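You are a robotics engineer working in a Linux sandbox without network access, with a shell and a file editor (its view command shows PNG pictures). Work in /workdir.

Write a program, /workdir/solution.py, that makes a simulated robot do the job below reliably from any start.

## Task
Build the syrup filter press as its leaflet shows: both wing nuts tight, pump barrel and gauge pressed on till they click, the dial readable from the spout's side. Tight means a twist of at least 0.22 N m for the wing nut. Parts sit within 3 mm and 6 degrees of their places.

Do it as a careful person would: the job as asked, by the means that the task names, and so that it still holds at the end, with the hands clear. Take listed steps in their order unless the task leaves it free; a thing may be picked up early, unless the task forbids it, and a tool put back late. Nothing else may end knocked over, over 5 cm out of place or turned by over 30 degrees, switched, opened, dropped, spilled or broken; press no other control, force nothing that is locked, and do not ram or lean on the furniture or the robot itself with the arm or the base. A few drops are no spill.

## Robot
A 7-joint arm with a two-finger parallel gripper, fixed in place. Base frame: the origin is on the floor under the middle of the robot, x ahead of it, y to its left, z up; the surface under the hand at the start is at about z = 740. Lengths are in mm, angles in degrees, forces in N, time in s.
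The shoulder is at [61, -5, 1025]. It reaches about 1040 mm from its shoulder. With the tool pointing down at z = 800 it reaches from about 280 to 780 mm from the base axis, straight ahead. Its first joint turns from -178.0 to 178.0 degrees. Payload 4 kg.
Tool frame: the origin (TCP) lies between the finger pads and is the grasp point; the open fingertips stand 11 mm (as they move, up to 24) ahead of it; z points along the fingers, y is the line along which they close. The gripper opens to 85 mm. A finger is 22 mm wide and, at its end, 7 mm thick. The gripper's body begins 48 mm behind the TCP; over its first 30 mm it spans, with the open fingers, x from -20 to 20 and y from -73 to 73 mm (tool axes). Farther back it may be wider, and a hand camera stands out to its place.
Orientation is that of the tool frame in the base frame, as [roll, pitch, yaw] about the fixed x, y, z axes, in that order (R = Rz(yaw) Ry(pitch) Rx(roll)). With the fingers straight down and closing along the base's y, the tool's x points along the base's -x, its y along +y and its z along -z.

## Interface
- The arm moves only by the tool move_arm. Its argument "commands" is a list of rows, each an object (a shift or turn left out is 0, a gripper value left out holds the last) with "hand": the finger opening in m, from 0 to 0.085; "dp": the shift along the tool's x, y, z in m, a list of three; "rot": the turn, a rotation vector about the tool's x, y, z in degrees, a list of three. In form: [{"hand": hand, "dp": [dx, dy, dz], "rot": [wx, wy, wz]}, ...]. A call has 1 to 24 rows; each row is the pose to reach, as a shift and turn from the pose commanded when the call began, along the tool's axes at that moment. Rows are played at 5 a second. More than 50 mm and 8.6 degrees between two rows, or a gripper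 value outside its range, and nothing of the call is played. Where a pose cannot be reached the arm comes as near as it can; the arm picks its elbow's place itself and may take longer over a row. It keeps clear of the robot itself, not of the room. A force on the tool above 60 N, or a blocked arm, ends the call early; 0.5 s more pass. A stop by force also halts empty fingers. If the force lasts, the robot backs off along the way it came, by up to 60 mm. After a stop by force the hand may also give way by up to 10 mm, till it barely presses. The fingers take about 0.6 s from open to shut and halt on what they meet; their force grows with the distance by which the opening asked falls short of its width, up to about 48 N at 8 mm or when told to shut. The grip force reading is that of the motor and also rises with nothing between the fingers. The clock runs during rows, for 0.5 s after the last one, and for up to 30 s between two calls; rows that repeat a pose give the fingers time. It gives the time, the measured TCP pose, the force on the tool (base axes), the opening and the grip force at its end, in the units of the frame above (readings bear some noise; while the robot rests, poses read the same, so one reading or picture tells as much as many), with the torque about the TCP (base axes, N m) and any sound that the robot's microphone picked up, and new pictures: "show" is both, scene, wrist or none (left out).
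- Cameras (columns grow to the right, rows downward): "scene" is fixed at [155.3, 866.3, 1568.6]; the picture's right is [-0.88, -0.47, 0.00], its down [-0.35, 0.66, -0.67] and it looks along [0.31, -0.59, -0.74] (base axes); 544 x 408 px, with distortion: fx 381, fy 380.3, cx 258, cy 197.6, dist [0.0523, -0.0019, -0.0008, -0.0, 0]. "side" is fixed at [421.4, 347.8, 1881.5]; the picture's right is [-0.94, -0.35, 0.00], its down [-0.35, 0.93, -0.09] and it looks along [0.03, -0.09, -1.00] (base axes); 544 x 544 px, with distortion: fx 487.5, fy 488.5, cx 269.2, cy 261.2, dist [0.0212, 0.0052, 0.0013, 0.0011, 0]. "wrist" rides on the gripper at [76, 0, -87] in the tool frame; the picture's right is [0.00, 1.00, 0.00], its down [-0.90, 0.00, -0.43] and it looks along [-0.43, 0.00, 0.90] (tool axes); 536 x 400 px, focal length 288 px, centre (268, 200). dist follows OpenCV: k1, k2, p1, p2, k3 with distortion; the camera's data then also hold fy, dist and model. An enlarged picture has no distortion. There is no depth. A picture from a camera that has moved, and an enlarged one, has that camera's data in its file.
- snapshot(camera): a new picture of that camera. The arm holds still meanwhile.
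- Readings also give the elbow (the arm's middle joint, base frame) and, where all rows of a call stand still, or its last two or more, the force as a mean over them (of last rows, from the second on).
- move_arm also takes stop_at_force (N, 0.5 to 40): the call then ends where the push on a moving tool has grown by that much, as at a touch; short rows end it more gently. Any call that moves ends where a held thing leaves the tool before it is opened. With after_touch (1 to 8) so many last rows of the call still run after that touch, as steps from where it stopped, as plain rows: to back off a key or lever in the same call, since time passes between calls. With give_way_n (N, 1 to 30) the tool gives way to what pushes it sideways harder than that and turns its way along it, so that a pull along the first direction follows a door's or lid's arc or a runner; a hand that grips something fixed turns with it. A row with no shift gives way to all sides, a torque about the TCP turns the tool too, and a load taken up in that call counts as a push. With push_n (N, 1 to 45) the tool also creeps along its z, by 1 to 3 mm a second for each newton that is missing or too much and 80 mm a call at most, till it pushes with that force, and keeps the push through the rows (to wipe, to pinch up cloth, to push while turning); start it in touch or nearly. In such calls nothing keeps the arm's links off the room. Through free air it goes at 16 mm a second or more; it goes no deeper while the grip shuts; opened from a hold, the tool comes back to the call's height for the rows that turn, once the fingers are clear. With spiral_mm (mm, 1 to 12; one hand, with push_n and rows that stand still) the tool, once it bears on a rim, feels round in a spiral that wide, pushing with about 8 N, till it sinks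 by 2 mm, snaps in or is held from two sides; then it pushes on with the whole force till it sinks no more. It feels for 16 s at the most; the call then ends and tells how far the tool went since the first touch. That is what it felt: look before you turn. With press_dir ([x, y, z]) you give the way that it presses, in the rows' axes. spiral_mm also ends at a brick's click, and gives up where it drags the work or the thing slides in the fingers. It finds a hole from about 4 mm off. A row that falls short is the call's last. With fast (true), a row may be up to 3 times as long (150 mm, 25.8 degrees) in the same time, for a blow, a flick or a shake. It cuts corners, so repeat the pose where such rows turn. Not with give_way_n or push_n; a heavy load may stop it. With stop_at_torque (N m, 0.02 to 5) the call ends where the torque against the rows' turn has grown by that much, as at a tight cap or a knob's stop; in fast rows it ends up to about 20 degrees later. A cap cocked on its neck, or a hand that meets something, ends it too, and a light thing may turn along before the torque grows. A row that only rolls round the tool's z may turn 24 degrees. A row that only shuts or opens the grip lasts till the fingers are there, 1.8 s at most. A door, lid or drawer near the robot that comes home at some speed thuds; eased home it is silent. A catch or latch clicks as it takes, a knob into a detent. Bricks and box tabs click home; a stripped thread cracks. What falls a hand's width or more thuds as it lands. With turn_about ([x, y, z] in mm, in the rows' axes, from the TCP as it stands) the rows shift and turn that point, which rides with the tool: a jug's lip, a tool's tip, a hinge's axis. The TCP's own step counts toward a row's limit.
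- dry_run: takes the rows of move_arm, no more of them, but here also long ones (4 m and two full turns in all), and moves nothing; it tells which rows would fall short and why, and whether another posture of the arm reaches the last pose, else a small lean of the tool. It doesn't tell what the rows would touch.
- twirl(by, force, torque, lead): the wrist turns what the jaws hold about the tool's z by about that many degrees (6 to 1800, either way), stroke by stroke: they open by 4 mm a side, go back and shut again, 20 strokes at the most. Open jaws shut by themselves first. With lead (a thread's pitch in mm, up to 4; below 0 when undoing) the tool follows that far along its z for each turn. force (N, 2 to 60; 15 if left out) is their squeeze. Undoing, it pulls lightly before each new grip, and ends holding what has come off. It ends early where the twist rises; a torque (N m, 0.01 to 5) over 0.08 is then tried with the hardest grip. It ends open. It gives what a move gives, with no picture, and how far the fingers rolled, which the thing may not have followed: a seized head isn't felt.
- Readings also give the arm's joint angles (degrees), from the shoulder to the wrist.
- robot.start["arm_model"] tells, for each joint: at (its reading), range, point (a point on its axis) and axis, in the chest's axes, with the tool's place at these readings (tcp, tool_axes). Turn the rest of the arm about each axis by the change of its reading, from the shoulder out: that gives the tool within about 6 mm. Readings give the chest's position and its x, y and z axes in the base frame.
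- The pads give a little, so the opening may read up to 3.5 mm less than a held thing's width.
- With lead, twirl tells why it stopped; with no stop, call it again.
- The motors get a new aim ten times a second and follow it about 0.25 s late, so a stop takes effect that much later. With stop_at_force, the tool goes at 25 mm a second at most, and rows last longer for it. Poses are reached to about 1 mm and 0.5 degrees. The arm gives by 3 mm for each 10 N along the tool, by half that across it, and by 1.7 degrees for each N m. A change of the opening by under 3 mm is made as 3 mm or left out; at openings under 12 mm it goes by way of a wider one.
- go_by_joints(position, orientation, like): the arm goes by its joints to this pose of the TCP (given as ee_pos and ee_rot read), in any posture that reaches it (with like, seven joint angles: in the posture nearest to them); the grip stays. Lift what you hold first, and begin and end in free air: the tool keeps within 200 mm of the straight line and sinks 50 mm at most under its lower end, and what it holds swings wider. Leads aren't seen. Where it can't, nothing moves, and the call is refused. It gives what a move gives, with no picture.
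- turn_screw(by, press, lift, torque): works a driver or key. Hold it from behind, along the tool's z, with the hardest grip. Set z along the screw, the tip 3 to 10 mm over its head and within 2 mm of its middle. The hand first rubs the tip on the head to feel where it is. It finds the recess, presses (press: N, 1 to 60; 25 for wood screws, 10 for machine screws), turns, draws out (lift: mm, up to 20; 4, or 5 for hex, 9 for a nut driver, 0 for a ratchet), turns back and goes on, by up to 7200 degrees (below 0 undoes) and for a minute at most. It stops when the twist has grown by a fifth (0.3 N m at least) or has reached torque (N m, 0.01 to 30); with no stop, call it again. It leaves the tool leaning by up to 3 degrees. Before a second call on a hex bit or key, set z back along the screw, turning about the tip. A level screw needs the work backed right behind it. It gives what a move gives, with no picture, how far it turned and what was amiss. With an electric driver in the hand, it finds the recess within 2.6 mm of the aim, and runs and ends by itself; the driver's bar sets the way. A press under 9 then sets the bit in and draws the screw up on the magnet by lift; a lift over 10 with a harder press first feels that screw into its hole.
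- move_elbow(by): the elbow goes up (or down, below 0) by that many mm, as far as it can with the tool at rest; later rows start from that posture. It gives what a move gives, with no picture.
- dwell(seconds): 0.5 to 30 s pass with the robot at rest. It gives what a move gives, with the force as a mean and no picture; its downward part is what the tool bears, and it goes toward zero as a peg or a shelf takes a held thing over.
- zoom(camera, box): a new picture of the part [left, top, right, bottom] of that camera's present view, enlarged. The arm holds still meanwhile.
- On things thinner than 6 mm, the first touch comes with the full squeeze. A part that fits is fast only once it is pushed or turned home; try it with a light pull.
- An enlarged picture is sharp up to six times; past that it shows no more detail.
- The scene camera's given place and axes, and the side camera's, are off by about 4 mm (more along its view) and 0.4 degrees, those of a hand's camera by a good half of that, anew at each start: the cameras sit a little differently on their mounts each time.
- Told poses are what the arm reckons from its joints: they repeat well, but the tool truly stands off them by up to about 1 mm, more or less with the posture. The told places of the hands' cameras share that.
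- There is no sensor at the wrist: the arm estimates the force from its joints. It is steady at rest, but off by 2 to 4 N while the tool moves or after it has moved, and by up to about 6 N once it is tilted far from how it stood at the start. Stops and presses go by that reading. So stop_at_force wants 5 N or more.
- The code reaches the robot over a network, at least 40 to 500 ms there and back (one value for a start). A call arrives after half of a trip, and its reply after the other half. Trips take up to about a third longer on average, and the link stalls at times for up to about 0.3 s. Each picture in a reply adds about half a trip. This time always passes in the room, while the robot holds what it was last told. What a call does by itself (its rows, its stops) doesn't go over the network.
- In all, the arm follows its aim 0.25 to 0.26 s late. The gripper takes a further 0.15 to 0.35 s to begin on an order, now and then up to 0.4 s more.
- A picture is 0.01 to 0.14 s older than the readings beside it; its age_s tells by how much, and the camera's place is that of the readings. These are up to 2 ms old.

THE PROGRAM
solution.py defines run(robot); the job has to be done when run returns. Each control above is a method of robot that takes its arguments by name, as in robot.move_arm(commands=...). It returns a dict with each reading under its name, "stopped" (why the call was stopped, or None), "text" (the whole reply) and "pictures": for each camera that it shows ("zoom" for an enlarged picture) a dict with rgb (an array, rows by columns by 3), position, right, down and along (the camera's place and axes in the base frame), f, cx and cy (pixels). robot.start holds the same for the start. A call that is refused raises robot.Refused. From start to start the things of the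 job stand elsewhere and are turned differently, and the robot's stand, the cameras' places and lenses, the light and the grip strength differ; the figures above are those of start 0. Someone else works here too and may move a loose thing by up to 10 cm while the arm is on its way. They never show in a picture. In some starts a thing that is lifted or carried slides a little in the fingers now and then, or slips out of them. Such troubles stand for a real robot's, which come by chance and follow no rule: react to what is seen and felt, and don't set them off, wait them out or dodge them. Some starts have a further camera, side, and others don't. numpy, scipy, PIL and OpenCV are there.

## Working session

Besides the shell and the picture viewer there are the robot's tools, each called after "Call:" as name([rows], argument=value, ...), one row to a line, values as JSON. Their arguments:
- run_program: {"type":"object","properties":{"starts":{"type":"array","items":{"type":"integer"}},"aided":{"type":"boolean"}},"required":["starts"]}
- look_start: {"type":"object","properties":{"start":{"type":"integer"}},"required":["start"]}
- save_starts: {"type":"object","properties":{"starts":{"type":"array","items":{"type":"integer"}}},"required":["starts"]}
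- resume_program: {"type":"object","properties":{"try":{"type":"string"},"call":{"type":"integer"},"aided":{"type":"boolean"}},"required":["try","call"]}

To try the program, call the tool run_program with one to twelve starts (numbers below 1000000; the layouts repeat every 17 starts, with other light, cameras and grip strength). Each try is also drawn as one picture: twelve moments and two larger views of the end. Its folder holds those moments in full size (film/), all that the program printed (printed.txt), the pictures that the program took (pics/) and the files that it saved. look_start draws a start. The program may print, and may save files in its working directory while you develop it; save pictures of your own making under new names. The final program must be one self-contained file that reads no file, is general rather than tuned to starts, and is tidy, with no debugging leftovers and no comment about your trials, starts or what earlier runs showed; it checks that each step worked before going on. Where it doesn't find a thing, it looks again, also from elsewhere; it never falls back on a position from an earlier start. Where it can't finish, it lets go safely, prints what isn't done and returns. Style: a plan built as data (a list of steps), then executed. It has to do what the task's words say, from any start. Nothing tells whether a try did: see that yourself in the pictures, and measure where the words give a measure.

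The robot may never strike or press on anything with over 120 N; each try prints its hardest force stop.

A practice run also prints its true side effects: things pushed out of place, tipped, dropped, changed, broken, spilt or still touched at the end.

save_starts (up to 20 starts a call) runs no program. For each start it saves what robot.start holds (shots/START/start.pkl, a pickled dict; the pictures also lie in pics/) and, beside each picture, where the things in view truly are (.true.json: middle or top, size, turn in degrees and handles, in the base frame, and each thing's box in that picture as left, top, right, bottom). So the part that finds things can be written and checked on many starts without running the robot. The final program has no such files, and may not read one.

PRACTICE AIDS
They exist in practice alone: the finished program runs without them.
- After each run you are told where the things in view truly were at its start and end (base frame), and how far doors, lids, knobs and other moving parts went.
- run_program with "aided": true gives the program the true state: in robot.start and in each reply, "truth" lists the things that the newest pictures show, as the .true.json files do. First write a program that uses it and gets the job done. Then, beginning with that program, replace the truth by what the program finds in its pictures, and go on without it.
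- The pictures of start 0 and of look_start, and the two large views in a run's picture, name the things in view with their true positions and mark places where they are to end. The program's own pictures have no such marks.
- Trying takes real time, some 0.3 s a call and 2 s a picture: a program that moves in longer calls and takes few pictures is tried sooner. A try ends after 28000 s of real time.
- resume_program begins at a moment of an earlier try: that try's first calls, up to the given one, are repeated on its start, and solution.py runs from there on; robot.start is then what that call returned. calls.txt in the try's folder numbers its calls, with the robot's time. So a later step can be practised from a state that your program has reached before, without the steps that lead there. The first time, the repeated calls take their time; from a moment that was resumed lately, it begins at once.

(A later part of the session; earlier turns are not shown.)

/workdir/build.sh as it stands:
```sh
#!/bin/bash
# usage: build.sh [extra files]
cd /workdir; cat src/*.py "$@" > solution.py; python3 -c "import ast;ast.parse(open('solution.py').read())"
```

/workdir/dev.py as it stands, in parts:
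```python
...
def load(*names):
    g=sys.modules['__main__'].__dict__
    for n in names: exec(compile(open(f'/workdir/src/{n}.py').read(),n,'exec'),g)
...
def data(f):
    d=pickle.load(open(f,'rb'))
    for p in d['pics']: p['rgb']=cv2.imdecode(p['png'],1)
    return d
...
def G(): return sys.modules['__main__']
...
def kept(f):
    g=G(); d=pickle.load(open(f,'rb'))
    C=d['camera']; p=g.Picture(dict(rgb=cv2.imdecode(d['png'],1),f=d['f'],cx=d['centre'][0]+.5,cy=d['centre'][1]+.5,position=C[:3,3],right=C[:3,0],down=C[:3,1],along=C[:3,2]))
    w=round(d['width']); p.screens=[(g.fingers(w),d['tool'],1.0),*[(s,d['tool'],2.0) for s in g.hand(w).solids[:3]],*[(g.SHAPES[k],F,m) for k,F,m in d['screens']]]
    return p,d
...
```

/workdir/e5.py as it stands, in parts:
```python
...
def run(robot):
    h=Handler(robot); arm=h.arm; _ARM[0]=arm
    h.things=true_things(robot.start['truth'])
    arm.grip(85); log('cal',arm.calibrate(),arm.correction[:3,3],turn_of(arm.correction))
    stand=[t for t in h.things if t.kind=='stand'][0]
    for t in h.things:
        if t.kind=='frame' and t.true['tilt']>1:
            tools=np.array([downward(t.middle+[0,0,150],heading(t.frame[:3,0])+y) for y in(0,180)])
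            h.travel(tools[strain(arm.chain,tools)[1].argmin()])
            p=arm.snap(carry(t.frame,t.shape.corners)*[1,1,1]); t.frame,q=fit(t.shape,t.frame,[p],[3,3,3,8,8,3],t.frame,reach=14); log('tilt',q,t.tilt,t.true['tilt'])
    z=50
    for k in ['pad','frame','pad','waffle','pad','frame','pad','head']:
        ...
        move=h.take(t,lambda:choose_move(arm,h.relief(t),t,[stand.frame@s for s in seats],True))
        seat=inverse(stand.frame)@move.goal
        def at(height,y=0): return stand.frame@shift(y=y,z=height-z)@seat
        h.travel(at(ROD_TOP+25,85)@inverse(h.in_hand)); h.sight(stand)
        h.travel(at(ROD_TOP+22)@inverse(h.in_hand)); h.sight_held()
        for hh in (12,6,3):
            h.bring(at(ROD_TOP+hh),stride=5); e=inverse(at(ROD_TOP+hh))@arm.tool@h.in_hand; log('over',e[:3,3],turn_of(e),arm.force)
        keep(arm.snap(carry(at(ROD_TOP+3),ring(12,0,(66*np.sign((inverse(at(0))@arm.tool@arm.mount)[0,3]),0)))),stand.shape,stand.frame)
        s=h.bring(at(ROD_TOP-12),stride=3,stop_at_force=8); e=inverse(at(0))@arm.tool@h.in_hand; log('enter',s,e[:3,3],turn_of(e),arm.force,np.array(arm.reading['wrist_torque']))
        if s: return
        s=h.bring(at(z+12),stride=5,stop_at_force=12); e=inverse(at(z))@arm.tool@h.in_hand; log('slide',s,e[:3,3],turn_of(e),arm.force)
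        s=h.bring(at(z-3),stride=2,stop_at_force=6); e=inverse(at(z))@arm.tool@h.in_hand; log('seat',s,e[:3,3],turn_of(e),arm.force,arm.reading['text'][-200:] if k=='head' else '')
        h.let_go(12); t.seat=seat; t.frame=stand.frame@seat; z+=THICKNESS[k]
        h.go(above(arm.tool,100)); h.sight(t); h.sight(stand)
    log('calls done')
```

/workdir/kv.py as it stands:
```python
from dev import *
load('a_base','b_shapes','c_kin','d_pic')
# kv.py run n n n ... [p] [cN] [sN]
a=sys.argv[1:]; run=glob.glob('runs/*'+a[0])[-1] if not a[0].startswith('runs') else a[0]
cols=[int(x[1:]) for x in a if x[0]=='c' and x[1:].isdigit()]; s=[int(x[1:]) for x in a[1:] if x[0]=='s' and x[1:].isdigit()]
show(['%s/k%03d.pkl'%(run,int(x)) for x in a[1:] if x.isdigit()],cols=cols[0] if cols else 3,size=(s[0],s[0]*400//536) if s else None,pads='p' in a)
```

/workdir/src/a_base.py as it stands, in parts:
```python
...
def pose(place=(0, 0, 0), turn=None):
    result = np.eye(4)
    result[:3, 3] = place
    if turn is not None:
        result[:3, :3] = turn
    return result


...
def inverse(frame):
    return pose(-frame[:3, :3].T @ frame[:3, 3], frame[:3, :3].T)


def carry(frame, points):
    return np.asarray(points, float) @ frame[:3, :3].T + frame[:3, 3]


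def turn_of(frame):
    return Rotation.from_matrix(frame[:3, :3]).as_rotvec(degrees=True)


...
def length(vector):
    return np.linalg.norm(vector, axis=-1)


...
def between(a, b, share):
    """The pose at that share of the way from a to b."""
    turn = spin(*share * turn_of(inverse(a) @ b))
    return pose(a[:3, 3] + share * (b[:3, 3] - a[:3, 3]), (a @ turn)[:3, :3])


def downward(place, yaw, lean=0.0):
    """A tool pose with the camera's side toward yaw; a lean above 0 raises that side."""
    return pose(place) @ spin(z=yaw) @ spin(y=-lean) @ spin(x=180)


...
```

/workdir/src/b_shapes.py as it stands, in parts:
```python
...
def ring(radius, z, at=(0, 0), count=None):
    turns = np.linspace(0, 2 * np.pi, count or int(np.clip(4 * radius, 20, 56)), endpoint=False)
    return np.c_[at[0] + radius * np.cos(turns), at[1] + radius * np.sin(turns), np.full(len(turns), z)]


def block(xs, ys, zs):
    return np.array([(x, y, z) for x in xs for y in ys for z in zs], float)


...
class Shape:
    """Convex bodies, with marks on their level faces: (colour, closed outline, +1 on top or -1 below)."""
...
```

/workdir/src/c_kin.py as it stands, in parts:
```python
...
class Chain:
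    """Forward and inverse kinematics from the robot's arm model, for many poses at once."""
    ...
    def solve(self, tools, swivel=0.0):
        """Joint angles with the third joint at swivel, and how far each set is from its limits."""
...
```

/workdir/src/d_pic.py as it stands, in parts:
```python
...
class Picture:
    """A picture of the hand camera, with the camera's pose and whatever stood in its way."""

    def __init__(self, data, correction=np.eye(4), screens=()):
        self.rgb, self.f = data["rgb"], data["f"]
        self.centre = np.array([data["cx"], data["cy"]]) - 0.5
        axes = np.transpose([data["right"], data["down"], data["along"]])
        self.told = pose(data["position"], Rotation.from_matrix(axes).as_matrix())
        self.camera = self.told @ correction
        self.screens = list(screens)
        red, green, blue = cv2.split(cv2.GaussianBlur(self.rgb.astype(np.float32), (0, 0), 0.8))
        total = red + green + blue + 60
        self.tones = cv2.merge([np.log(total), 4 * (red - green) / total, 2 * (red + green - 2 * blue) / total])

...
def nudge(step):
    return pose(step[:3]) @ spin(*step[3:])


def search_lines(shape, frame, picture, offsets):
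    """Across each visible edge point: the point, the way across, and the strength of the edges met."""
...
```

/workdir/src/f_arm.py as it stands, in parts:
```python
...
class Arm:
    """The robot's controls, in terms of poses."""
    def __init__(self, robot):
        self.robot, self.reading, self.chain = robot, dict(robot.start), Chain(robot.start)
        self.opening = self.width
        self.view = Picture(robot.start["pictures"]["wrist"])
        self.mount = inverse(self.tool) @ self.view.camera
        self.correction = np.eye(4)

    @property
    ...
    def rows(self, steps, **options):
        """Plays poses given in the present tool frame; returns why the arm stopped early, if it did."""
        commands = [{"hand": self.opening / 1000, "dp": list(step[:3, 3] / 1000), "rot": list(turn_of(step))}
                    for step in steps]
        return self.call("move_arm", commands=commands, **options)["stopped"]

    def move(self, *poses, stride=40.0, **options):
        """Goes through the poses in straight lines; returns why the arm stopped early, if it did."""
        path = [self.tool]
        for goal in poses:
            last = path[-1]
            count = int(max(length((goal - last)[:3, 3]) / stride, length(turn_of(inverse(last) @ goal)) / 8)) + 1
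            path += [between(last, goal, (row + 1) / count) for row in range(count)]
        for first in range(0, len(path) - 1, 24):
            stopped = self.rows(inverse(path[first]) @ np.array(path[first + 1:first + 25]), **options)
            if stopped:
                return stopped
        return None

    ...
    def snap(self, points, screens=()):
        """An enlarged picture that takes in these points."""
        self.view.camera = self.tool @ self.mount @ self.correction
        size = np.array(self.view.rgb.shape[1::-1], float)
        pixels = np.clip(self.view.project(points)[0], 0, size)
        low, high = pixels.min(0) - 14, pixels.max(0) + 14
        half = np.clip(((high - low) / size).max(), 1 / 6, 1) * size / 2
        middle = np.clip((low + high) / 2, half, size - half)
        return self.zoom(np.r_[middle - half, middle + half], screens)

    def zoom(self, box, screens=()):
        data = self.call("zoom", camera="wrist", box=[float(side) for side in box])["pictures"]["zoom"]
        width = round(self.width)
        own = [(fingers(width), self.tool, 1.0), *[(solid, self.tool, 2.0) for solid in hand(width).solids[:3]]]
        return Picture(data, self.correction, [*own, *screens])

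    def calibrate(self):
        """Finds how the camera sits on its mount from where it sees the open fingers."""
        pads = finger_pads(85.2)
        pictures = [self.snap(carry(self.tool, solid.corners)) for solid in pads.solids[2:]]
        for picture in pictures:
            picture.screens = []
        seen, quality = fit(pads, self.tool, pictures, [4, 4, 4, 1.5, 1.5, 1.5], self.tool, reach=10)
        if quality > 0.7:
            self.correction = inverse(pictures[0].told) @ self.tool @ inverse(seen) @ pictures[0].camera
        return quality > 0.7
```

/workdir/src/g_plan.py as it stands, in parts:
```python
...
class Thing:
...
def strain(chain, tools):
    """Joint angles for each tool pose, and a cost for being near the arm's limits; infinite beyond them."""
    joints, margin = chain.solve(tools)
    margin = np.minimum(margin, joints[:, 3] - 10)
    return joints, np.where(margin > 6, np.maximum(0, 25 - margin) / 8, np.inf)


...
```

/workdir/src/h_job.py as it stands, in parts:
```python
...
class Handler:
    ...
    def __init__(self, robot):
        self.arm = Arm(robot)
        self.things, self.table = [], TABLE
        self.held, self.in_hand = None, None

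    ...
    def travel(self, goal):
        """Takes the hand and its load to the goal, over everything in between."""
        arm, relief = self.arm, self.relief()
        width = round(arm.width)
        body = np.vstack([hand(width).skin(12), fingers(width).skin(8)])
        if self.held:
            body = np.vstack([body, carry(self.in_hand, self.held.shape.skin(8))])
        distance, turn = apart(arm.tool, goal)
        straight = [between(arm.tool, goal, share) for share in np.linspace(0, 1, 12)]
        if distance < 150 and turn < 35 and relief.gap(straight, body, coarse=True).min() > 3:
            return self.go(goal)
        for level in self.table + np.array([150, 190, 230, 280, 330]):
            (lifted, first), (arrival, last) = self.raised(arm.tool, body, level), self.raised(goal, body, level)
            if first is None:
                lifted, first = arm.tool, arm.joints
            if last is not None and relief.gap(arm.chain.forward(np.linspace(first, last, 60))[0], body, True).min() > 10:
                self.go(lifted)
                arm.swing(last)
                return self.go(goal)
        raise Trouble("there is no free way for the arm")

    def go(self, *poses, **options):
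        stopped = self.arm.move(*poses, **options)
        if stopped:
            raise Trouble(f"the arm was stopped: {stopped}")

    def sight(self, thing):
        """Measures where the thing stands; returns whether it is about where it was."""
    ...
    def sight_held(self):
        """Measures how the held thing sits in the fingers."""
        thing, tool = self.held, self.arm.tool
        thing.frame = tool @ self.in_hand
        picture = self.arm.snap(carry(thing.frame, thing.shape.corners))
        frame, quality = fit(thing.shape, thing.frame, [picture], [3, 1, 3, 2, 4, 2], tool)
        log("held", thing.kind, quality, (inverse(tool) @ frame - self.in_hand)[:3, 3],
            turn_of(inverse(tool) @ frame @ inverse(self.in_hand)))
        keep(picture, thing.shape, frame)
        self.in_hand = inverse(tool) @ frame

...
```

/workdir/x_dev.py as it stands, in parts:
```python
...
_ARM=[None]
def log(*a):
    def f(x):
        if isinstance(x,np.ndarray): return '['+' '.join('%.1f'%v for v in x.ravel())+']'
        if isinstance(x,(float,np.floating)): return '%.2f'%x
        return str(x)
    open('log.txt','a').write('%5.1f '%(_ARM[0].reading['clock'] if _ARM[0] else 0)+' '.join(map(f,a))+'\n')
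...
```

```bash
cd /workdir && python3 - <<'E'
s=open('src/d_pic.py').read()
a=s.index('    def __init__(self, data, correction'); b=s.index('        red, green, blue')
s=s[:a]+'''    def __init__(self, data, camera, screens=()):
        self.rgb, self.f = data["rgb"], data["f"]
        self.centre = np.array([data["cx"], data["cy"]]) - 0.5
        self.camera, self.screens = camera, list(screens)
'''+s[b:]
open('src/d_pic.py','w').write(s)
s=open('src/f_arm.py').read()
s=s.replace('''        self.view = Picture(robot.start["pictures"]["wrist"])
        self.mount = inverse(self.tool) @ self.view.camera
        self.correction = np.eye(4)
''','''        first = robot.start["pictures"]["wrist"]
        axes = Rotation.from_matrix(np.transpose([first["right"], first["down"], first["along"]])).as_matrix()
        self.view = Picture(first, pose(first["position"], axes))
        self.mount = inverse(self.tool) @ self.view.camera
''')
s=s.replace("self.tool @ self.mount @ self.correction","self.tool @ self.mount").replace("Picture(data, self.correction, [","Picture(data, self.tool @ self.mount, [")
s=s.replace("self.correction = inverse(pictures[0].told) @ self.tool @ inverse(seen) @ pictures[0].camera","self.mount = inverse(seen) @ pictures[0].camera")
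s=s.replace('''            path += [between(last, goal, (row + 1) / count) for row in range(count)]
''','''            path += [between(last, goal, (row + 1) / count) for row in range(count)]
        path += [path[-1]] * rest
''').replace("def move(self, *poses, stride=40.0, **options):","def move(self, *poses, stride=40.0, rest=2, **options):")
open('src/f_arm.py','w').write(s)
s=open('src/h_job.py').read()
s=s.replace("[3, 1, 3, 2, 4, 2], tool)","[3, 2, 3, 2, 4, 2], tool)").replace("self.go(lifted)","self.go(lifted, rest=0)")
open('src/h_job.py','w').write(s)
s=open('dev.py').read()
s=s.replace("p=g.Picture(dict(rgb=cv2.imdecode(d['png'],1),f=d['f'],cx=d['centre'][0]+.5,cy=d['centre'][1]+.5,position=C[:3,3],right=C[:3,0],down=C[:3,1],along=C[:3,2]))","p=g.Picture(dict(rgb=cv2.imdecode(d['png'],1),f=d['f'],cx=d['centre'][0]+.5,cy=d['centre'][1]+.5),C)")
s+='''def told(p,C=np.eye(4)):
    g=G(); return g.Picture(p,g.pose(p['position'],g.Rotation.from_matrix(np.transpose([p['right'],p['down'],p['along']])).as_matrix())@C)
'''
open('dev.py','w').write(s)
E
cat >> x_dev.py <<'E'
_CALLS=[0]
_call=Arm.call
def _counted(self,control,**a):
    r=_call(self,control,**a); _CALLS[0]+=1
    if 'sound' in r.get('text','').lower() or 'microphone' in r.get('text','').lower(): log('   SOUND',[l for l in r['text'].split('\n') if 'sound' in l.lower() or 'microphone' in l.lower()],{k:v for k,v in r.items() if 'sound' in k})
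    return r
Arm.call=_counted
def checkpoint(h,name):
    st=dict(things=[(t.kind,t.frame,t.seat) for t in h.things],mount=h.arm.mount,opening=h.arm.opening,table=h.table,reading={k:v for k,v in h.arm.reading.items() if k not in('pictures','truth')},
        view=dict(rgb=np.zeros(h.arm.view.rgb.shape,'u1'),f=h.arm.view.f,cx=h.arm.view.centre[0]+.5,cy=h.arm.view.centre[1]+.5),chain=h.arm.chain.__dict__,held=h.things.index(h.held) if h.held else None,in_hand=h.in_hand,calls=_CALLS[0])
    _pk.dump(st,open('cp_%s.pkl'%name,'wb')); log('CHECKPOINT',name,_CALLS[0])
def restore(robot,blob,cls):
    import zlib,base64
    st=_pk.loads(zlib.decompress(base64.b64decode(blob)))
    h=cls.__new__(cls); a=h.arm=Arm.__new__(Arm); _ARM[0]=a
    a.robot=robot; a.reading=dict(st['reading']); a.reading.update(robot.start); a.chain=Chain.__new__(Chain); a.chain.__dict__=st['chain']; a.opening=st['opening']; a.mount=st['mount']; a.view=Picture(st['view'],np.eye(4))
    h.things=[Thing(*t) for t in st['things']]; h.table=st['table']; h.held=None if st['held'] is None else h.things[st['held']]; h.in_hand=st['in_hand']; _CALLS[0]=st['calls']
    return h
def why(s): return 'TOUCH' if s and 'as much as was asked' in s else s
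E
cat > blob.py <<'E'
import sys,zlib,base64,pickle
b=open(sys.argv[1],'rb').read(); print('BLOB=%r'%base64.b64encode(zlib.compress(b)).decode()); print('resume at call',pickle.loads(b)['calls'],file=sys.stderr)
E
python3 - <<'E'
s=open('/workdir/e5.py').read()
s=s.replace("arm.correction[:3,3],turn_of(arm.correction))","arm.mount[:3,3],turn_of(arm.mount))").replace("log('enter',s,","log('enter',why(s),").replace("log('slide',s,","log('slide',why(s),").replace("log('seat',s,","log('seat',why(s),").replace(",arm.reading['text'][-200:] if k=='head' else ''","")
s=s.replace("    log('calls done')","""    checkpoint(h,'stack')
    for t in h.things:
        if t.kind in('nut','gauge','barrel','plunger','head','stand'):
            for y in ((0,120,240) if t.kind in('head','stand') else (0,)):
                tools=np.array([downward(t.middle+[0,0,90],y+yy,l) for yy in ((0,30) if y or t.kind in('head','stand') else range(0,360,30)) for l in(0,20)])
                c=strain(arm.chain,tools)[1]
                if np.isfinite(c.min()): h.travel(tools[c.argmin()]); h.sight(t)""")
open('/workdir/e5.py','w').write(s)
E
./build.sh x_dev.py e5.py
```

```text
(no output)
```

Call:
run_program(starts=[5,3], aided=true)

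```text
start 5: the program ran to its end; ended at 407 s after 272 calls; force stops 0; side effects: none; picture: runs/009_start5/film.png
truly, at the start (base frame, mm): filter press stand middle [369.0, 394.0, 809.0], turned -136.0 degrees; filter pad middle [33.0, 664.0, 760.0], turned 40.0 degrees; open frame middle [418.0, 265.0, 764.0], turned 41.0 degrees; filter pad middle [90.0, 597.0, 760.0], turned 40.0 degrees; waffle plate middle [533.0, 132.0, 764.0], turned 41.0 degrees; filter pad middle [147.0, 529.0, 760.0], turned 40.0 degrees; open frame middle [576.0, -2.0, 758.0], turned -125.0 degrees; filter pad middle [204.0, 462.0, 760.0], turned 40.0 degrees; head plate middle [476.0, 199.0, 771.0], turned 41.0 degrees; pump plunger middle [682.0, 303.0, 792.0], turned -53.0 degrees; wing nut middle [227.0, 670.0, 755.0], turned 31.0 degrees; wing nut middle [289.0, 563.0, 757.0], turned -50.0 degrees; pump barrel middle [591.0, 275.0, 762.0], turned -141.0 degrees; pressure gauge middle [631.0, 122.0, 760.0], turned -179.0 degrees; filter pad tray middle [151.0, 590.0, 749.0], turned -50.0 degrees; filter press leaflet middle [524.0, 621.0, 873.0], turned -53.0 degrees
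truly, at the end (base frame, mm): filter press stand middle [369.0, 394.0, 809.0], turned -136.0 degrees; filter pad middle [369.0, 395.0, 792.0], turned 44.0 degrees; open frame middle [369.0, 393.0, 801.0], turned 44.0 degrees; filter pad middle [368.0, 393.0, 809.0], turned 43.0 degrees; waffle plate middle [368.0, 394.0, 818.0], turned 44.0 degrees; filter pad middle [369.0, 394.0, 826.0], turned 44.0 degrees; open frame middle [369.0, 394.0, 835.0], turned -136.0 degrees; filter pad middle [369.0, 393.0, 843.0], turned 44.0 degrees; head plate middle [367.0, 393.0, 859.0], turned -136.0 degrees; pump plunger middle [682.0, 303.0, 792.0], turned -53.0 degrees; wing nut middle [227.0, 671.0, 755.0], turned 31.0 degrees; wing nut middle [289.0, 563.0, 757.0], turned -50.0 degrees; pump barrel middle [591.0, 275.0, 763.0], turned -141.0 degrees; pressure gauge middle [631.0, 122.0, 760.0], turned -179.0 degrees; press plate tray middle [536.0, 193.0, 750.0], turned -49.0 degrees

start 3: the program ran to its end; ended at 514 s after 276 calls; force stops 0; side effects: none; picture: runs/009_start3/film.png
truly, at the start (base frame, mm): filter press stand middle [365.0, 502.0, 809.0], turned -123.0 degrees; filter pad middle [22.0, 725.0, 760.0], turned 45.0 degrees; open frame middle [425.0, 310.0, 764.0], turned 44.0 degrees; filter pad middle [84.0, 663.0, 760.0], turned 45.0 degrees; waffle plate middle [548.0, 183.0, 764.0], turned 44.0 degrees; filter pad middle [146.0, 600.0, 760.0], turned 45.0 degrees; open frame middle [586.0, 88.0, 763.0], turned -142.0 degrees; filter pad middle [208.0, 538.0, 760.0], turned 45.0 degrees; head plate middle [486.0, 247.0, 771.0], turned 44.0 degrees; pump plunger middle [672.0, 279.0, 799.0], turned 122.0 degrees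; wing nut middle [253.0, 795.0, 749.0], turned 29.0 degrees; wing nut middle [285.0, 646.0, 757.0], turned -45.0 degrees; pump barrel middle [714.0, 337.0, 756.0], turned -51.0 degrees; pressure gauge middle [559.0, 374.0, 760.0], turned -73.0 degrees; filter pad tray middle [145.0, 661.0, 749.0], turned -45.0 degrees
truly, at the end (base frame, mm): filter press stand middle [365.0, 502.0, 809.0], turned -123.0 degrees; filter pad middle [365.0, 502.0, 792.0], turned -122.0 degrees; open frame middle [365.0, 501.0, 801.0], turned 57.0 degrees; filter pad middle [365.0, 502.0, 809.0], turned 57.0 degrees; waffle plate middle [365.0, 503.0, 818.0], turned 58.0 degrees; filter pad middle [364.0, 502.0, 826.0], turned 57.0 degrees; open frame middle [364.0, 502.0, 835.0], turned -123.0 degrees; filter pad middle [365.0, 502.0, 843.0], turned 57.0 degrees; head plate middle [366.0, 503.0, 876.0], turned -123.0 degrees; pump plunger middle [671.0, 279.0, 798.0], turned 123.0 degrees; wing nut middle [253.0, 795.0, 749.0], turned 29.0 degrees; wing nut middle [285.0, 646.0, 757.0], turned -45.0 degrees; pump barrel middle [714.0, 337.0, 756.0], turned -51.0 degrees; pressure gauge middle [559.0, 374.0, 760.0], turned -73.0 degrees; press plate tray middle [547.0, 244.0, 750.0], turned -46.0 degrees; filter press leaflet middle [563.0, 653.0, 873.0], turned -50.0 degrees
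```

```bash
cd /workdir && for r in 009_start5 009_start3; do echo $r; grep -E "cal|held|seat|slide|SOUND|CHECK" runs/$r/log.txt | cut -c1-130; done; tail -24 runs/009_start3/log.txt | cut -c1-130; awk '{d=$2-p; p=$2; s[$4]+=d; n[$4]++} END{for(k in s) print k,n[k],s[k]}' runs/009_start3/calls.txt
```

```text
009_start5
  1.3 cal True [75.6 0.1 -85.6] [-20.0 -20.1 88.4]
 44.1 held pad 0.91 [0.2 -0.4 0.2] [-0.3 -0.3 0.2]
 54.2 slide None [0.1 -0.3 11.6] [0.4 -0.3 0.0] [-1.4 0.5 3.8]
 56.8 seat TOUCH [1.3 0.7 0.2] [-0.1 -0.1 -0.0] [-2.1 0.9 1.6]
 74.6 held frame 0.76 [0.1 -0.2 0.1] [-1.0 0.0 0.0]
 84.4 slide None [0.8 -0.5 12.0] [-0.0 -0.2 0.3] [-2.6 -0.5 -1.1]
 86.5 seat TOUCH [-0.2 -0.1 0.6] [0.1 0.1 -0.0] [-0.8 2.6 2.6]
111.8 held pad 0.90 [-0.1 0.5 0.2] [-0.4 -0.1 -0.0]
119.9 slide TOUCH [0.8 0.7 52.0] [0.1 -0.7 0.1] [-1.4 0.4 1.1]
126.9 seat TOUCH [-1.0 -0.5 3.0] [-0.2 1.2 -0.3] [-0.9 2.9 1.6]
150.0 held waffle 0.89 [0.3 -0.3 0.2] [0.1 0.7 0.0]
159.0 slide None [-0.5 0.1 12.3] [-0.1 0.1 -0.1] [-3.5 0.2 -0.1]
160.9 seat TOUCH [-0.1 0.0 4.8] [0.0 -0.3 -0.1] [-2.7 0.1 -1.0]
186.8 held pad 0.89 [0.0 -0.0 0.1] [-0.2 -0.1 0.1]
195.6 slide None [-0.4 -0.0 12.6] [0.4 0.0 0.1] [-1.3 1.1 1.0]
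198.0 seat TOUCH [0.5 0.2 1.1] [0.1 0.1 0.2] [0.8 1.2 1.3]
225.1 held frame 0.70 [-0.1 -0.3 0.0] [-0.7 -0.1 0.2]
233.5 slide None [0.2 -0.1 12.2] [0.1 0.2 -0.3] [-1.0 0.2 0.3]
236.0 seat TOUCH [0.2 0.0 0.6] [0.5 0.0 0.2] [-0.7 -0.2 2.8]
261.3 held pad 0.93 [1.1 0.2 0.3] [-0.0 -0.1 0.0]
269.3 slide None [0.2 0.0 11.9] [-0.1 0.1 0.1] [-1.4 0.6 2.8]
271.9 seat TOUCH [0.6 -0.1 1.0] [-0.1 -0.0 0.1] [-2.0 0.6 1.9]
307.7 held head 0.57 [2.0 0.3 -1.1] [-1.3 1.1 0.4]
315.5 slide None [-0.2 -0.1 10.7] [0.1 -0.9 -0.1] [0.1 3.2 0.7]
317.4 seat TOUCH [0.7 0.0 4.2] [0.1 -0.3 -0.0] [-1.6 2.5 0.9]
320.3 CHECKPOINT stack 230
009_start3
  1.4 cal True [75.2 -1.4 -89.8] [-19.9 -19.9 88.5]
 50.4 held pad 0.75 [0.2 0.1 -0.1] [-0.1 -0.2 0.2]
 63.2 slide None [-0.2 -0.0 11.5] [0.2 -0.1 0.0] [0.5 0.8 0.9]
 66.1 seat None [-0.4 0.3 0.4] [0.0 0.1 0.1] [-0.8 0.6 5.5]
 97.3 held frame 0.79 [-0.2 0.3 0.4] [-0.5 -0.0 0.3]
109.8 slide None [0.4 0.6 12.6] [0.3 -0.1 0.0] [-0.4 1.0 -2.5]
112.4 seat TOUCH [0.2 -0.0 1.2] [-0.2 -0.1 -0.1] [-0.1 0.5 -1.3]
145.7 held pad 0.95 [0.1 0.4 -0.3] [-0.6 0.2 0.0]
157.9 slide None [0.6 -0.5 11.0] [0.2 0.3 0.4] [-0.9 -0.6 -0.7]
160.7 seat TOUCH [0.2 0.4 2.2] [-0.2 0.1 -0.3] [-0.3 0.0 0.4]
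191.6 held waffle 0.91 [-0.1 0.4 0.5] [0.2 0.7 -0.1]
203.3 slide None [-0.0 -0.1 12.0] [-0.2 -0.2 -0.2] [-0.5 0.5 -2.8]
206.2 seat None [0.8 0.0 -1.2] [0.0 -0.5 0.3] [-1.3 0.0 0.5]
238.5 held pad 0.92 [0.1 -0.5 0.3] [0.1 0.1 -0.1]
250.1 slide None [-0.1 -0.6 12.1] [-0.0 0.0 0.2] [-1.1 -0.5 -1.5]
252.6 seat TOUCH [-0.4 0.1 1.1] [0.1 0.0 0.2] [0.3 1.5 0.8]
284.4 held frame 0.78 [0.1 -0.6 -0.1] [-0.2 0.2 0.1]
295.6 slide None [-0.1 0.1 12.1] [-0.4 -0.2 0.5] [-1.2 0.0 -0.7]
298.6 seat None [-0.1 -0.3 -0.3] [0.2 0.0 -0.1] [-1.6 0.2 3.3]
331.0 held pad 0.94 [0.4 -0.5 -0.0] [-0.2 -0.0 0.0]
341.7 slide None [-0.6 0.0 12.0] [-0.1 -0.2 0.1] [1.4 0.5 0.3]
344.6 seat TOUCH [0.1 -0.1 0.0] [-0.3 -0.1 0.1] [-0.1 -0.2 0.4]
389.4 held head 0.58 [-0.0 -0.1 0.2] [-0.0 -0.0 -0.1]
399.9 slide TOUCH [0.2 -0.0 19.7] [0.1 0.3 -0.1] [-0.6 -0.3 -2.9]
401.3 seat TOUCH [0.2 -0.0 19.7] [0.1 0.4 -0.1] [-0.5 0.5 -2.4]
404.7 CHECKPOINT stack 232
370.3 at grip None [-0.0 -0.1 0.4] [0.5 -0.2 -1.1]
372.0 gripped 58.00 41.50 [1.3 2.1 -0.9]
386.8 sight stand 0.80 [-0.0 -0.4 -0.1] [-0.1 0.1 0.4]
389.4 held head 0.58 [-0.0 -0.1 0.2] [-0.0 -0.0 -0.1]
391.8 over [-0.3 0.1 0.3] [0.1 -0.0 -0.0] [-0.4 -0.6 -2.6]
393.5 over [0.4 0.1 -0.2] [0.1 -0.0 -0.0] [1.3 0.2 -3.3]
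395.1 over [0.2 0.2 0.4] [-0.3 0.3 -0.0] [1.2 0.1 -4.1]
398.2 enter None [0.3 0.1 126.1] [0.1 -0.0 0.1] [-1.1 -1.7 -1.6] [0.2 0.1 -0.0]
399.9 slide TOUCH [0.2 -0.0 19.7] [0.1 0.3 -0.1] [-0.6 -0.3 -2.9]
401.3 seat TOUCH [0.2 -0.0 19.7] [0.1 0.4 -0.1] [-0.5 0.5 -2.4]
404.7 sight head 0.27 [3.4 -0.1 0.2] [-0.1 -0.2 -0.2]
404.7 sight stand 0.81 [-0.2 -0.2 0.2] [0.0 -0.0 -0.4]
404.7 CHECKPOINT stack 232
412.9 sight stand 0.60 [0.2 0.5 0.1] [0.0 -0.2 -0.1]
423.3 sight stand 0.59 [0.3 -0.3 0.2] [-0.1 -0.2 0.2]
438.5 sight stand 0.78 [-0.6 1.1 0.1] [0.4 0.4 0.1]
447.6 sight head 0.30 [-1.6 -0.2 0.3] [-0.1 -0.2 -0.2]
458.2 sight head 0.27 [1.0 -1.0 0.3] [0.2 -0.1 -0.1]
473.3 sight head 0.29 [-2.1 -0.2 0.0] [0.1 -0.2 -0.2]
484.0 sight plunger 0.72 [-1.3 -0.2 -0.9] [-0.0 0.3 0.1]
491.0 sight nut 0.75 [0.6 -0.8 -0.6] [0.1 -0.9 -0.3]
500.3 sight nut 0.76 [-0.5 -0.4 -0.7] [-0.1 0.2 -0.1]
507.4 sight barrel 0.77 [-0.4 -0.3 -0.4] [0.6 0.5 0.2]
513.3 sight gauge 0.61 [-0.7 0.3 0.8] [0.1 0.5 0.0]
zoom 70 31.7
move_arm 177 339.7
go_by_joints 29 142.2
```

```bash
cd /workdir && ls runs/009_start3/k* | wc -l; python3 - <<'E'
import pickle,glob
for r in ('009_start3','009_start5'):
    print([(f[-7:-4],pickle.load(open(f,'rb'))['kind']) for f in sorted(glob.glob(f'/workdir/runs/{r}/k*.pkl'))][-19:])
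E
python3 kv.py 009_start3 52 54 55 56 59 61 s420
```

```text
67
[('049', 'stand'), ('050', 'head'), ('051', 'head'), ('052', 'stand'), ('053', 'head'), ('054', 'stand'), ('055', 'head'), ('056', 'stand'), ('057', 'stand'), ('058', 'stand'), ('059', 'stand'), ('060', 'head'), ('061', 'head'), ('062', 'head'), ('063', 'plunger'), ('064', 'nut'), ('065', 'nut'), ('066', 'barrel'), ('067', 'gauge')]
[('049', 'stand'), ('050', 'head'), ('051', 'head'), ('052', 'stand'), ('053', 'head'), ('054', 'stand'), ('055', 'head'), ('056', 'stand'), ('057', 'stand'), ('058', 'stand'), ('059', 'stand'), ('060', 'head'), ('061', 'head'), ('062', 'head'), ('063', 'plunger'), ('064', 'nut'), ('065', 'nut'), ('066', 'barrel'), ('067', 'gauge')]
```

View /workdir/v/m.png

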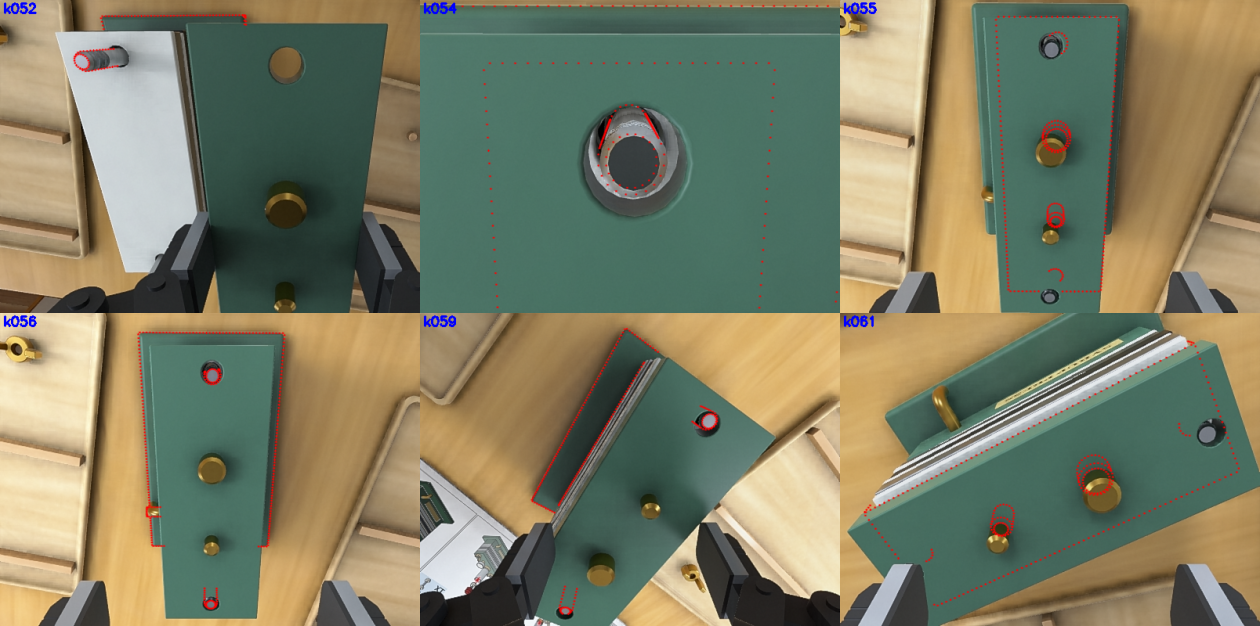

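```bash
cd /workdir && cat > t_shape.py <<'E'
from dev import *
load('a_base','b_shapes','c_kin','d_pic')
from scipy.optimize import least_squares
from scipy.spatial import cKDTree
def plate2(p,solids=(),window=None):
    marks=[]
    for z,side in((p['t'],1),(0,-1)):
        marks+=[(None,ring(p['hr'],z,(x,0),20),side) for x in(-p['hx'],p['hx'])]
        if window: marks.append((None,block(*window,[z])[[0,1,3,2]],side))
    return Shape([(None,block((-p['l'],p['l']),(-p['w'],p['w']),(0,p['t']))),*solids],marks,2.5)
def T(prof,at=(0,0),n=32): return np.vstack([ring(r,z,at,n) for r,z in prof])
PL=dict(l=77.5,w=29,t=12,hr=5,hx=66)
M={'pad':(dict(PL,t=4.6),plate2),'waffle':(PL,plate2),
'frame':(dict(PL,a=49,b=20),lambda p:plate2(p,window=((-p['a'],p['a']),(-p['b'],p['b'])))),
'head':(dict(PL,x1=23,r1=4.5,z1=25.5,c1=3,t1=27,x2=-22,r2=7,z2=22,c2=5.5,t2=23.5),lambda p:plate2(p,[(None,T([(p['r'+i],p['t']),(p['r'+i],p['z'+i]),(p['c'+i],p['t'+i])],(p['x'+i],0))) for i in'12'])),
'stand':(dict(bl=90,bw=55,bh=10,l=77.5,w=29,t=50,rx=66,r=4,rz=136.5,c=3,rt=138),lambda p:Shape([(None,block((-p['bl'],p['bl']),(-p['bw'],p['bw']),(0,p['bh']))),(None,block((-p['l'],p['l']),(-p['w'],p['w']),(p['bh'],p['t']))),*[(None,T([(p['r'],p['t']),(p['r'],p['rz']),(p['c'],p['rt'])],(x,0),20)) for x in(-p['rx'],p['rx'])]],spacing=2.5)),
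'nut':(dict(r=9,h=11,hr=4.3,y=2.25,x1=7,z1=1,x2=11.5,z2=2,x3=19,z3=12.3,x4=19,z4=23,x5=11.2,x6=6.8),lambda p:Shape([(None,T([(p['r'],0),(p['r'],p['h'])]))]+[(None,[(s*x,y,z) for x,z in[(p['x1'],p['z1']),(p['x2'],p['z2']),(p['x3'],p['z3']),(p['x4'],p['z4']),(p['x5'],p['z4']),(p['x6'],p['h'])] for y in(-p['y'],p['y'])]) for s in(-1,1)],[(None,ring(p['hr'],p['h'],count=20),1),(None,ring(p['hr'],0,count=20),-1)],1.)),
'gauge':(dict(r=8,z=15,R=18,z2=27.5,c=16.5,t=29,d=15.8),lambda p:Shape([(None,T([(p['r'],0),(p['r'],p['z'])])),(None,T([(p['R'],p['z']),(p['R'],p['z2']),(p['c'],p['t'])],n=56))],[(None,ring(p['d'],p['t'],count=56),1)])),
'barrel':(dict(r=16.5,z=12.5,R=16.3,t=80,b=12.5),lambda p:Shape([(None,T([(p['r'],0),(p['r'],p['z'])],n=56)),(None,T([(p['R'],p['z']),(p['R'],p['t'])],n=56))],[(None,ring(p['b'],p['t'],count=50),1)])),
'plunger':(dict(r=12,z=10,rr=4,a=51,b=61,r2=12,k0=77,c0=10,k1=83,R=15,k2=98,c1=10,t=104),lambda p:Shape([(None,T([(p['r'],0),(p['r'],p['z'])])),(None,T([(p['rr'],p['z']),(p['rr'],p['k0']+1)],n=20)),(None,T([(p['r2'],p['a']),(p['r2'],p['b'])])),(None,T([(p['c0'],p['k0']),(p['R'],p['k1']),(p['R'],p['k2']),(p['c1'],p['t'])],n=56))]))}
def groups(kind):
    G_=[]
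    for r in sorted(glob.glob('runs/009_*')+glob.glob('runs/01[0-9]_*')):
        cur=[]
        for f in sorted(glob.glob(r+'/k*.pkl')):
            d=pickle.load(open(f,'rb'))
            if d['kind']!=kind: continue
            p,d=kept(f)
            if kind=='stand' and p.f>1300: continue
            p.tag=f
            for g in cur:
                if length((g[0]-d['frame'])[:3,3])<2.5 and length(turn_of(inverse(g[0])@d['frame']))<4: g[1].append(p); break
            else: cur.append((d['frame'],[p]))
        G_+=[g for g in cur if len(g[1])>1 or kind not in('pad','frame','waffle')]
    return G_[:10]
def matches(S,F,pic,w):
    off=np.linspace(-3*w,3*w,81); pts,ac,st=search_lines(S,F,pic,off)
    s=st*np.exp(-.5*(off/w)**2); j=s.argmax(1) if len(s) else []; ok=s.max(1)>.25 if len(s) else []
    return carry(inverse(F),pts[ok]),(pts+off[j][:,None]*ac)[ok],ac[ok]
for kind in sys.argv[1:]:
    P,make=M[kind]; P=dict(P); P0=dict(P); Gs=groups(kind); Fs=[g[0] for g in Gs]
    for w in(.8,.5,.35,.3):
        S=make(P); E=S.edges; tree=cKDTree(np.c_[E[:,0],np.abs(E[:,1])])
        J=[]
        for k in P:
            E2=make(dict(P,**{k:P[k]+.02})).edges; _,i=cKDTree(np.c_[E2[:,0],np.abs(E2[:,1])]).query(tree.data); D=(E2[i,0]-E[:,0])/.02; D-=E[:,1]*(D*E[:,1]).sum(1)[:,None]; D[length(D)>3]=0; J.append(D)
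        J=np.stack(J,-1); t3=cKDTree(E[:,0]); rows=[]; rhs=[]; n=len(P)+6*len(Gs); npic=sum(len(g[1]) for g in Gs); c=n; N=n+3*npic
        for gi,(F,(_,pics)) in enumerate(zip(Fs,Gs)):
            for p in pics:
                m,q,a=matches(S,F,p,w); A=np.zeros((len(m),N)); x=carry(F,m); al=a@F[:3,:3]
                A[:,:len(P)]=np.einsum('ni,nik->nk',al,J[t3.query(m)[1]]); A[:,len(P)+6*gi:len(P)+6*gi+6]=np.c_[al,np.radians(np.cross(m,al))]; A[:,c:c+3]=a; c+=3
                rows.append(A); rhs.append(((q-x)*a).sum(1))
        A=np.vstack(rows); b=np.concatenate(rhs); sig=np.r_[[1.]*len(P),np.tile([3,3,3,2,2,2],len(Gs)),[.2]*3*npic]; x0=np.r_[[P0[k]-P[k] for k in P],np.zeros(N-len(P))]; x=np.zeros(N)
        for it in range(8):
            W=1/(1+((b-A@x)/(w*.6))**2)/.6**2; H=A.T@(A*W[:,None])+np.diag(sig**-2); x=np.linalg.solve(H,A.T@(W*b)+x0/sig**2)
        sd=np.sqrt(np.diag(np.linalg.inv(H)))
        P={k:P[k]+x[i] for i,k in enumerate(P)}; Fs=[F@nudge(x[len(P)+6*i:][:6]) for i,F in enumerate(Fs)]
    print(kind,len(Gs),npic,'med %.2f'%np.median(np.abs(b-A@x)),' '.join('%s=%.2f(%.1f)'%(k,v,s) for (k,v),s in zip(P.items(),sd)),'z',np.array([F[2,3] for F in Fs]).round(1))
E
OMP_NUM_THREADS=1 python3 t_shape.py pad frame waffle head stand nut gauge barrel plunger
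```

```text
pad 10 22 med 0.06 l=77.83(0.2) w=29.22(0.1) t=3.17(0.6) hr=4.95(0.0) hx=66.23(0.1) z [759.3 759.  901.9 759.  758.9 759.4 900.8 759.3 759.3 759.3]
frame 4 8 med 0.07 l=77.41(0.2) w=29.17(0.1) t=11.76(0.8) hr=4.95(0.0) hx=65.93(0.2) a=48.86(0.1) b=19.93(0.1) z [757.9 757.  757.9 752.2]
waffle 2 4 med 0.06 l=77.47(0.3) w=28.64(0.1) t=11.99(0.9) hr=5.12(0.1) hx=66.22(0.3) z [758.1 757.8]
head 9 14 med 0.08 l=77.37(0.1) w=28.74(0.1) t=14.22(0.3) hr=5.09(0.0) hx=66.05(0.1) x1=22.98(0.1) r1=3.83(0.1) z1=24.73(0.4) c1=2.77(0.1) t1=26.71(0.3) x2=-21.08(0.1) r2=6.83(0.1) z2=23.81(0.3) c2=5.55(0.1) t2=25.59(0.3) z [760.2 897.7 849.5 846.  848.4 760.3 898.5 847.4 847.6]
stand 2 53 med 0.08 bl=89.54(0.1) bw=54.74(0.0) bh=10.10(0.4) l=77.55(0.1) w=28.26(0.0) t=49.83(0.4) rx=65.97(0.1) r=3.92(0.0) rz=135.51(0.4) c=3.02(0.0) rt=137.10(0.4) z [741.1 740.9]
nut 4 4 med 0.07 r=9.02(0.1) h=11.00(0.1) hr=4.41(0.1) y=2.11(0.1) x1=6.99(1.0) z1=1.07(0.6) x2=11.54(0.3) z2=2.01(0.3) x3=18.91(0.2) z3=12.07(0.3) x4=18.98(0.2) z4=22.85(0.2) x5=11.16(0.1) x6=6.50(0.1) z [748.2 743.7 754.8 743.9]
gauge 2 2 med 0.02 r=8.00(1.0) z=15.21(0.7) R=18.05(0.2) z2=27.39(0.6) c=15.91(0.2) t=28.85(0.6) d=15.91(0.2) z [746.1 746.1]
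barrel 2 2 med 0.07 r=16.91(0.2) z=12.62(0.2) R=16.42(0.1) t=79.80(0.7) b=12.50(1.0) z [754.6 762.7]
plunger 2 2 med 0.03 r=12.23(0.1) z=10.03(0.6) rr=4.04(0.2) a=51.14(0.6) b=61.26(0.6) r2=12.10(0.2) k0=77.00(1.0) c0=10.00(1.0) k1=82.91(0.6) R=14.94(0.2) k2=97.82(0.6) c1=9.98(0.2) t=103.96(0.6) z [746.2 740.6]
```

```bash
cd /workdir && grep -hE "over|enter" runs/009_start5/log.txt | cut -c7-62 | paste - - - - | sed 's/\] \[[^]]*\] [^\t]*/]/g'; grep -hE "over|enter" runs/009_start3/log.txt | cut -c7-62 | paste - - - - | sed 's/\] \[[^]]*\] [^\t]*/]/g'; grep -E "sight stand" runs/009_start5/log.txt | head -16 | cut -c19-70 | paste - -
```

```text
over [-0.3 0.1 0.7]	over [0.4 -0.3 -0.8]	over [-0.4 0.3 0.5]	enter None [-0.3 -0.1 126.1]
over [0.1 -0.4 0.4]	over [-0.3 0.5 -0.3]	over [-0.5 0.6 0.3]	enter None [0.1 -0.4 125.7]
over [0.0 -0.2 0.5]	over [0.2 -0.3 -0.4]	over [0.4 -0.3 0.8]	enter None [-0.4 0.9 125.2]
over [-0.1 0.3 0.2]	over [0.7 -0.0 0.4]	over [-0.2 -0.6 -0.2]	enter None [-0.1 0.5 126.1]
over [-1.0 0.2 0.2]	over [0.6 0.6 -0.8]	over [0.1 -0.2 0.4]	enter None [0.1 -0.4 125.7]
over [0.0 0.2 -0.0]	over [-0.3 0.1 0.3]	over [-0.1 -0.1 -0.5]	enter None [0.0 0.3 126.4]
over [0.4 -0.3 0.4]	over [-0.2 0.3 -0.1]	over [0.2 -0.3 0.3]	enter None [0.1 0.3 126.0]
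over [-0.7 1.1 0.4]	over [0.2 -0.6 0.2]	over [0.3 0.5 -0.5]	enter None [-0.3 -0.0 127.9]
over [0.5 -0.3 0.1]	over [-0.2 0.3 -0.3]	over [0.5 -0.1 0.5]	enter None [-0.1 -0.2 126.0]
over [-0.3 -0.3 0.3]	over [0.1 0.1 0.1]	over [-0.2 0.1 -0.4]	enter None [0.4 -0.5 126.0]
over [-0.5 0.1 0.0]	over [-0.4 0.0 0.0]	over [0.6 0.2 -0.2]	enter None [-0.4 0.5 126.1]
over [-0.0 -0.2 0.9]	over [-0.5 0.2 -0.3]	over [0.4 0.9 -0.2]	enter None [0.2 -0.8 125.9]
over [0.5 -0.2 0.2]	over [0.0 0.1 -0.0]	over [0.1 0.1 -0.1]	enter None [-0.1 -0.2 126.2]
over [0.1 1.1 -0.1]	over [-0.5 -0.1 0.4]	over [0.2 -0.1 -0.5]	enter None [-0.0 -0.1 126.1]
over [0.2 -0.6 0.6]	over [0.5 0.8 -0.4]	over [-0.2 -0.7 0.1]	enter None [0.4 0.0 126.0]
over [-0.3 0.1 0.3]	over [0.4 0.1 -0.2]	over [0.2 0.2 0.4]	enter None [0.3 0.1 126.1]
0.74 [-0.8 -0.4 0.0] [0.1 0.3 -0.3]	0.77 [-0.1 -0.1 -0.3] [-0.1 -0.2 -0.2]
0.77 [0.2 0.3 -0.3] [0.0 0.0 0.2]	0.77 [0.1 -0.6 0.3] [-0.0 -0.0 -0.2]
0.79 [-0.3 0.7 -0.2] [0.1 0.1 0.0]	0.78 [0.2 -0.1 -0.2] [0.0 -0.1 0.0]
0.81 [-0.1 0.5 -0.0] [-0.0 0.0 -0.0]	0.79 [0.1 -1.1 0.1] [-0.0 -0.1 0.0]
0.82 [-0.2 0.7 0.1] [0.0 0.1 -0.0]	0.80 [0.3 -0.7 -0.1] [-0.1 -0.1 0.0]
0.82 [0.0 0.6 0.1] [-0.0 0.1 0.1]	0.79 [0.1 -0.4 0.0] [-0.0 -0.1 -0.1]
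0.80 [-0.5 0.4 -0.1] [0.1 0.2 0.1]	0.80 [0.5 -0.6 0.1] [-0.0 -0.2 -0.1]
0.71 [-0.6 0.5 0.1] [0.0 0.2 0.3]	0.80 [0.5 -0.1 -0.1] [0.1 -0.2 -0.4]
```

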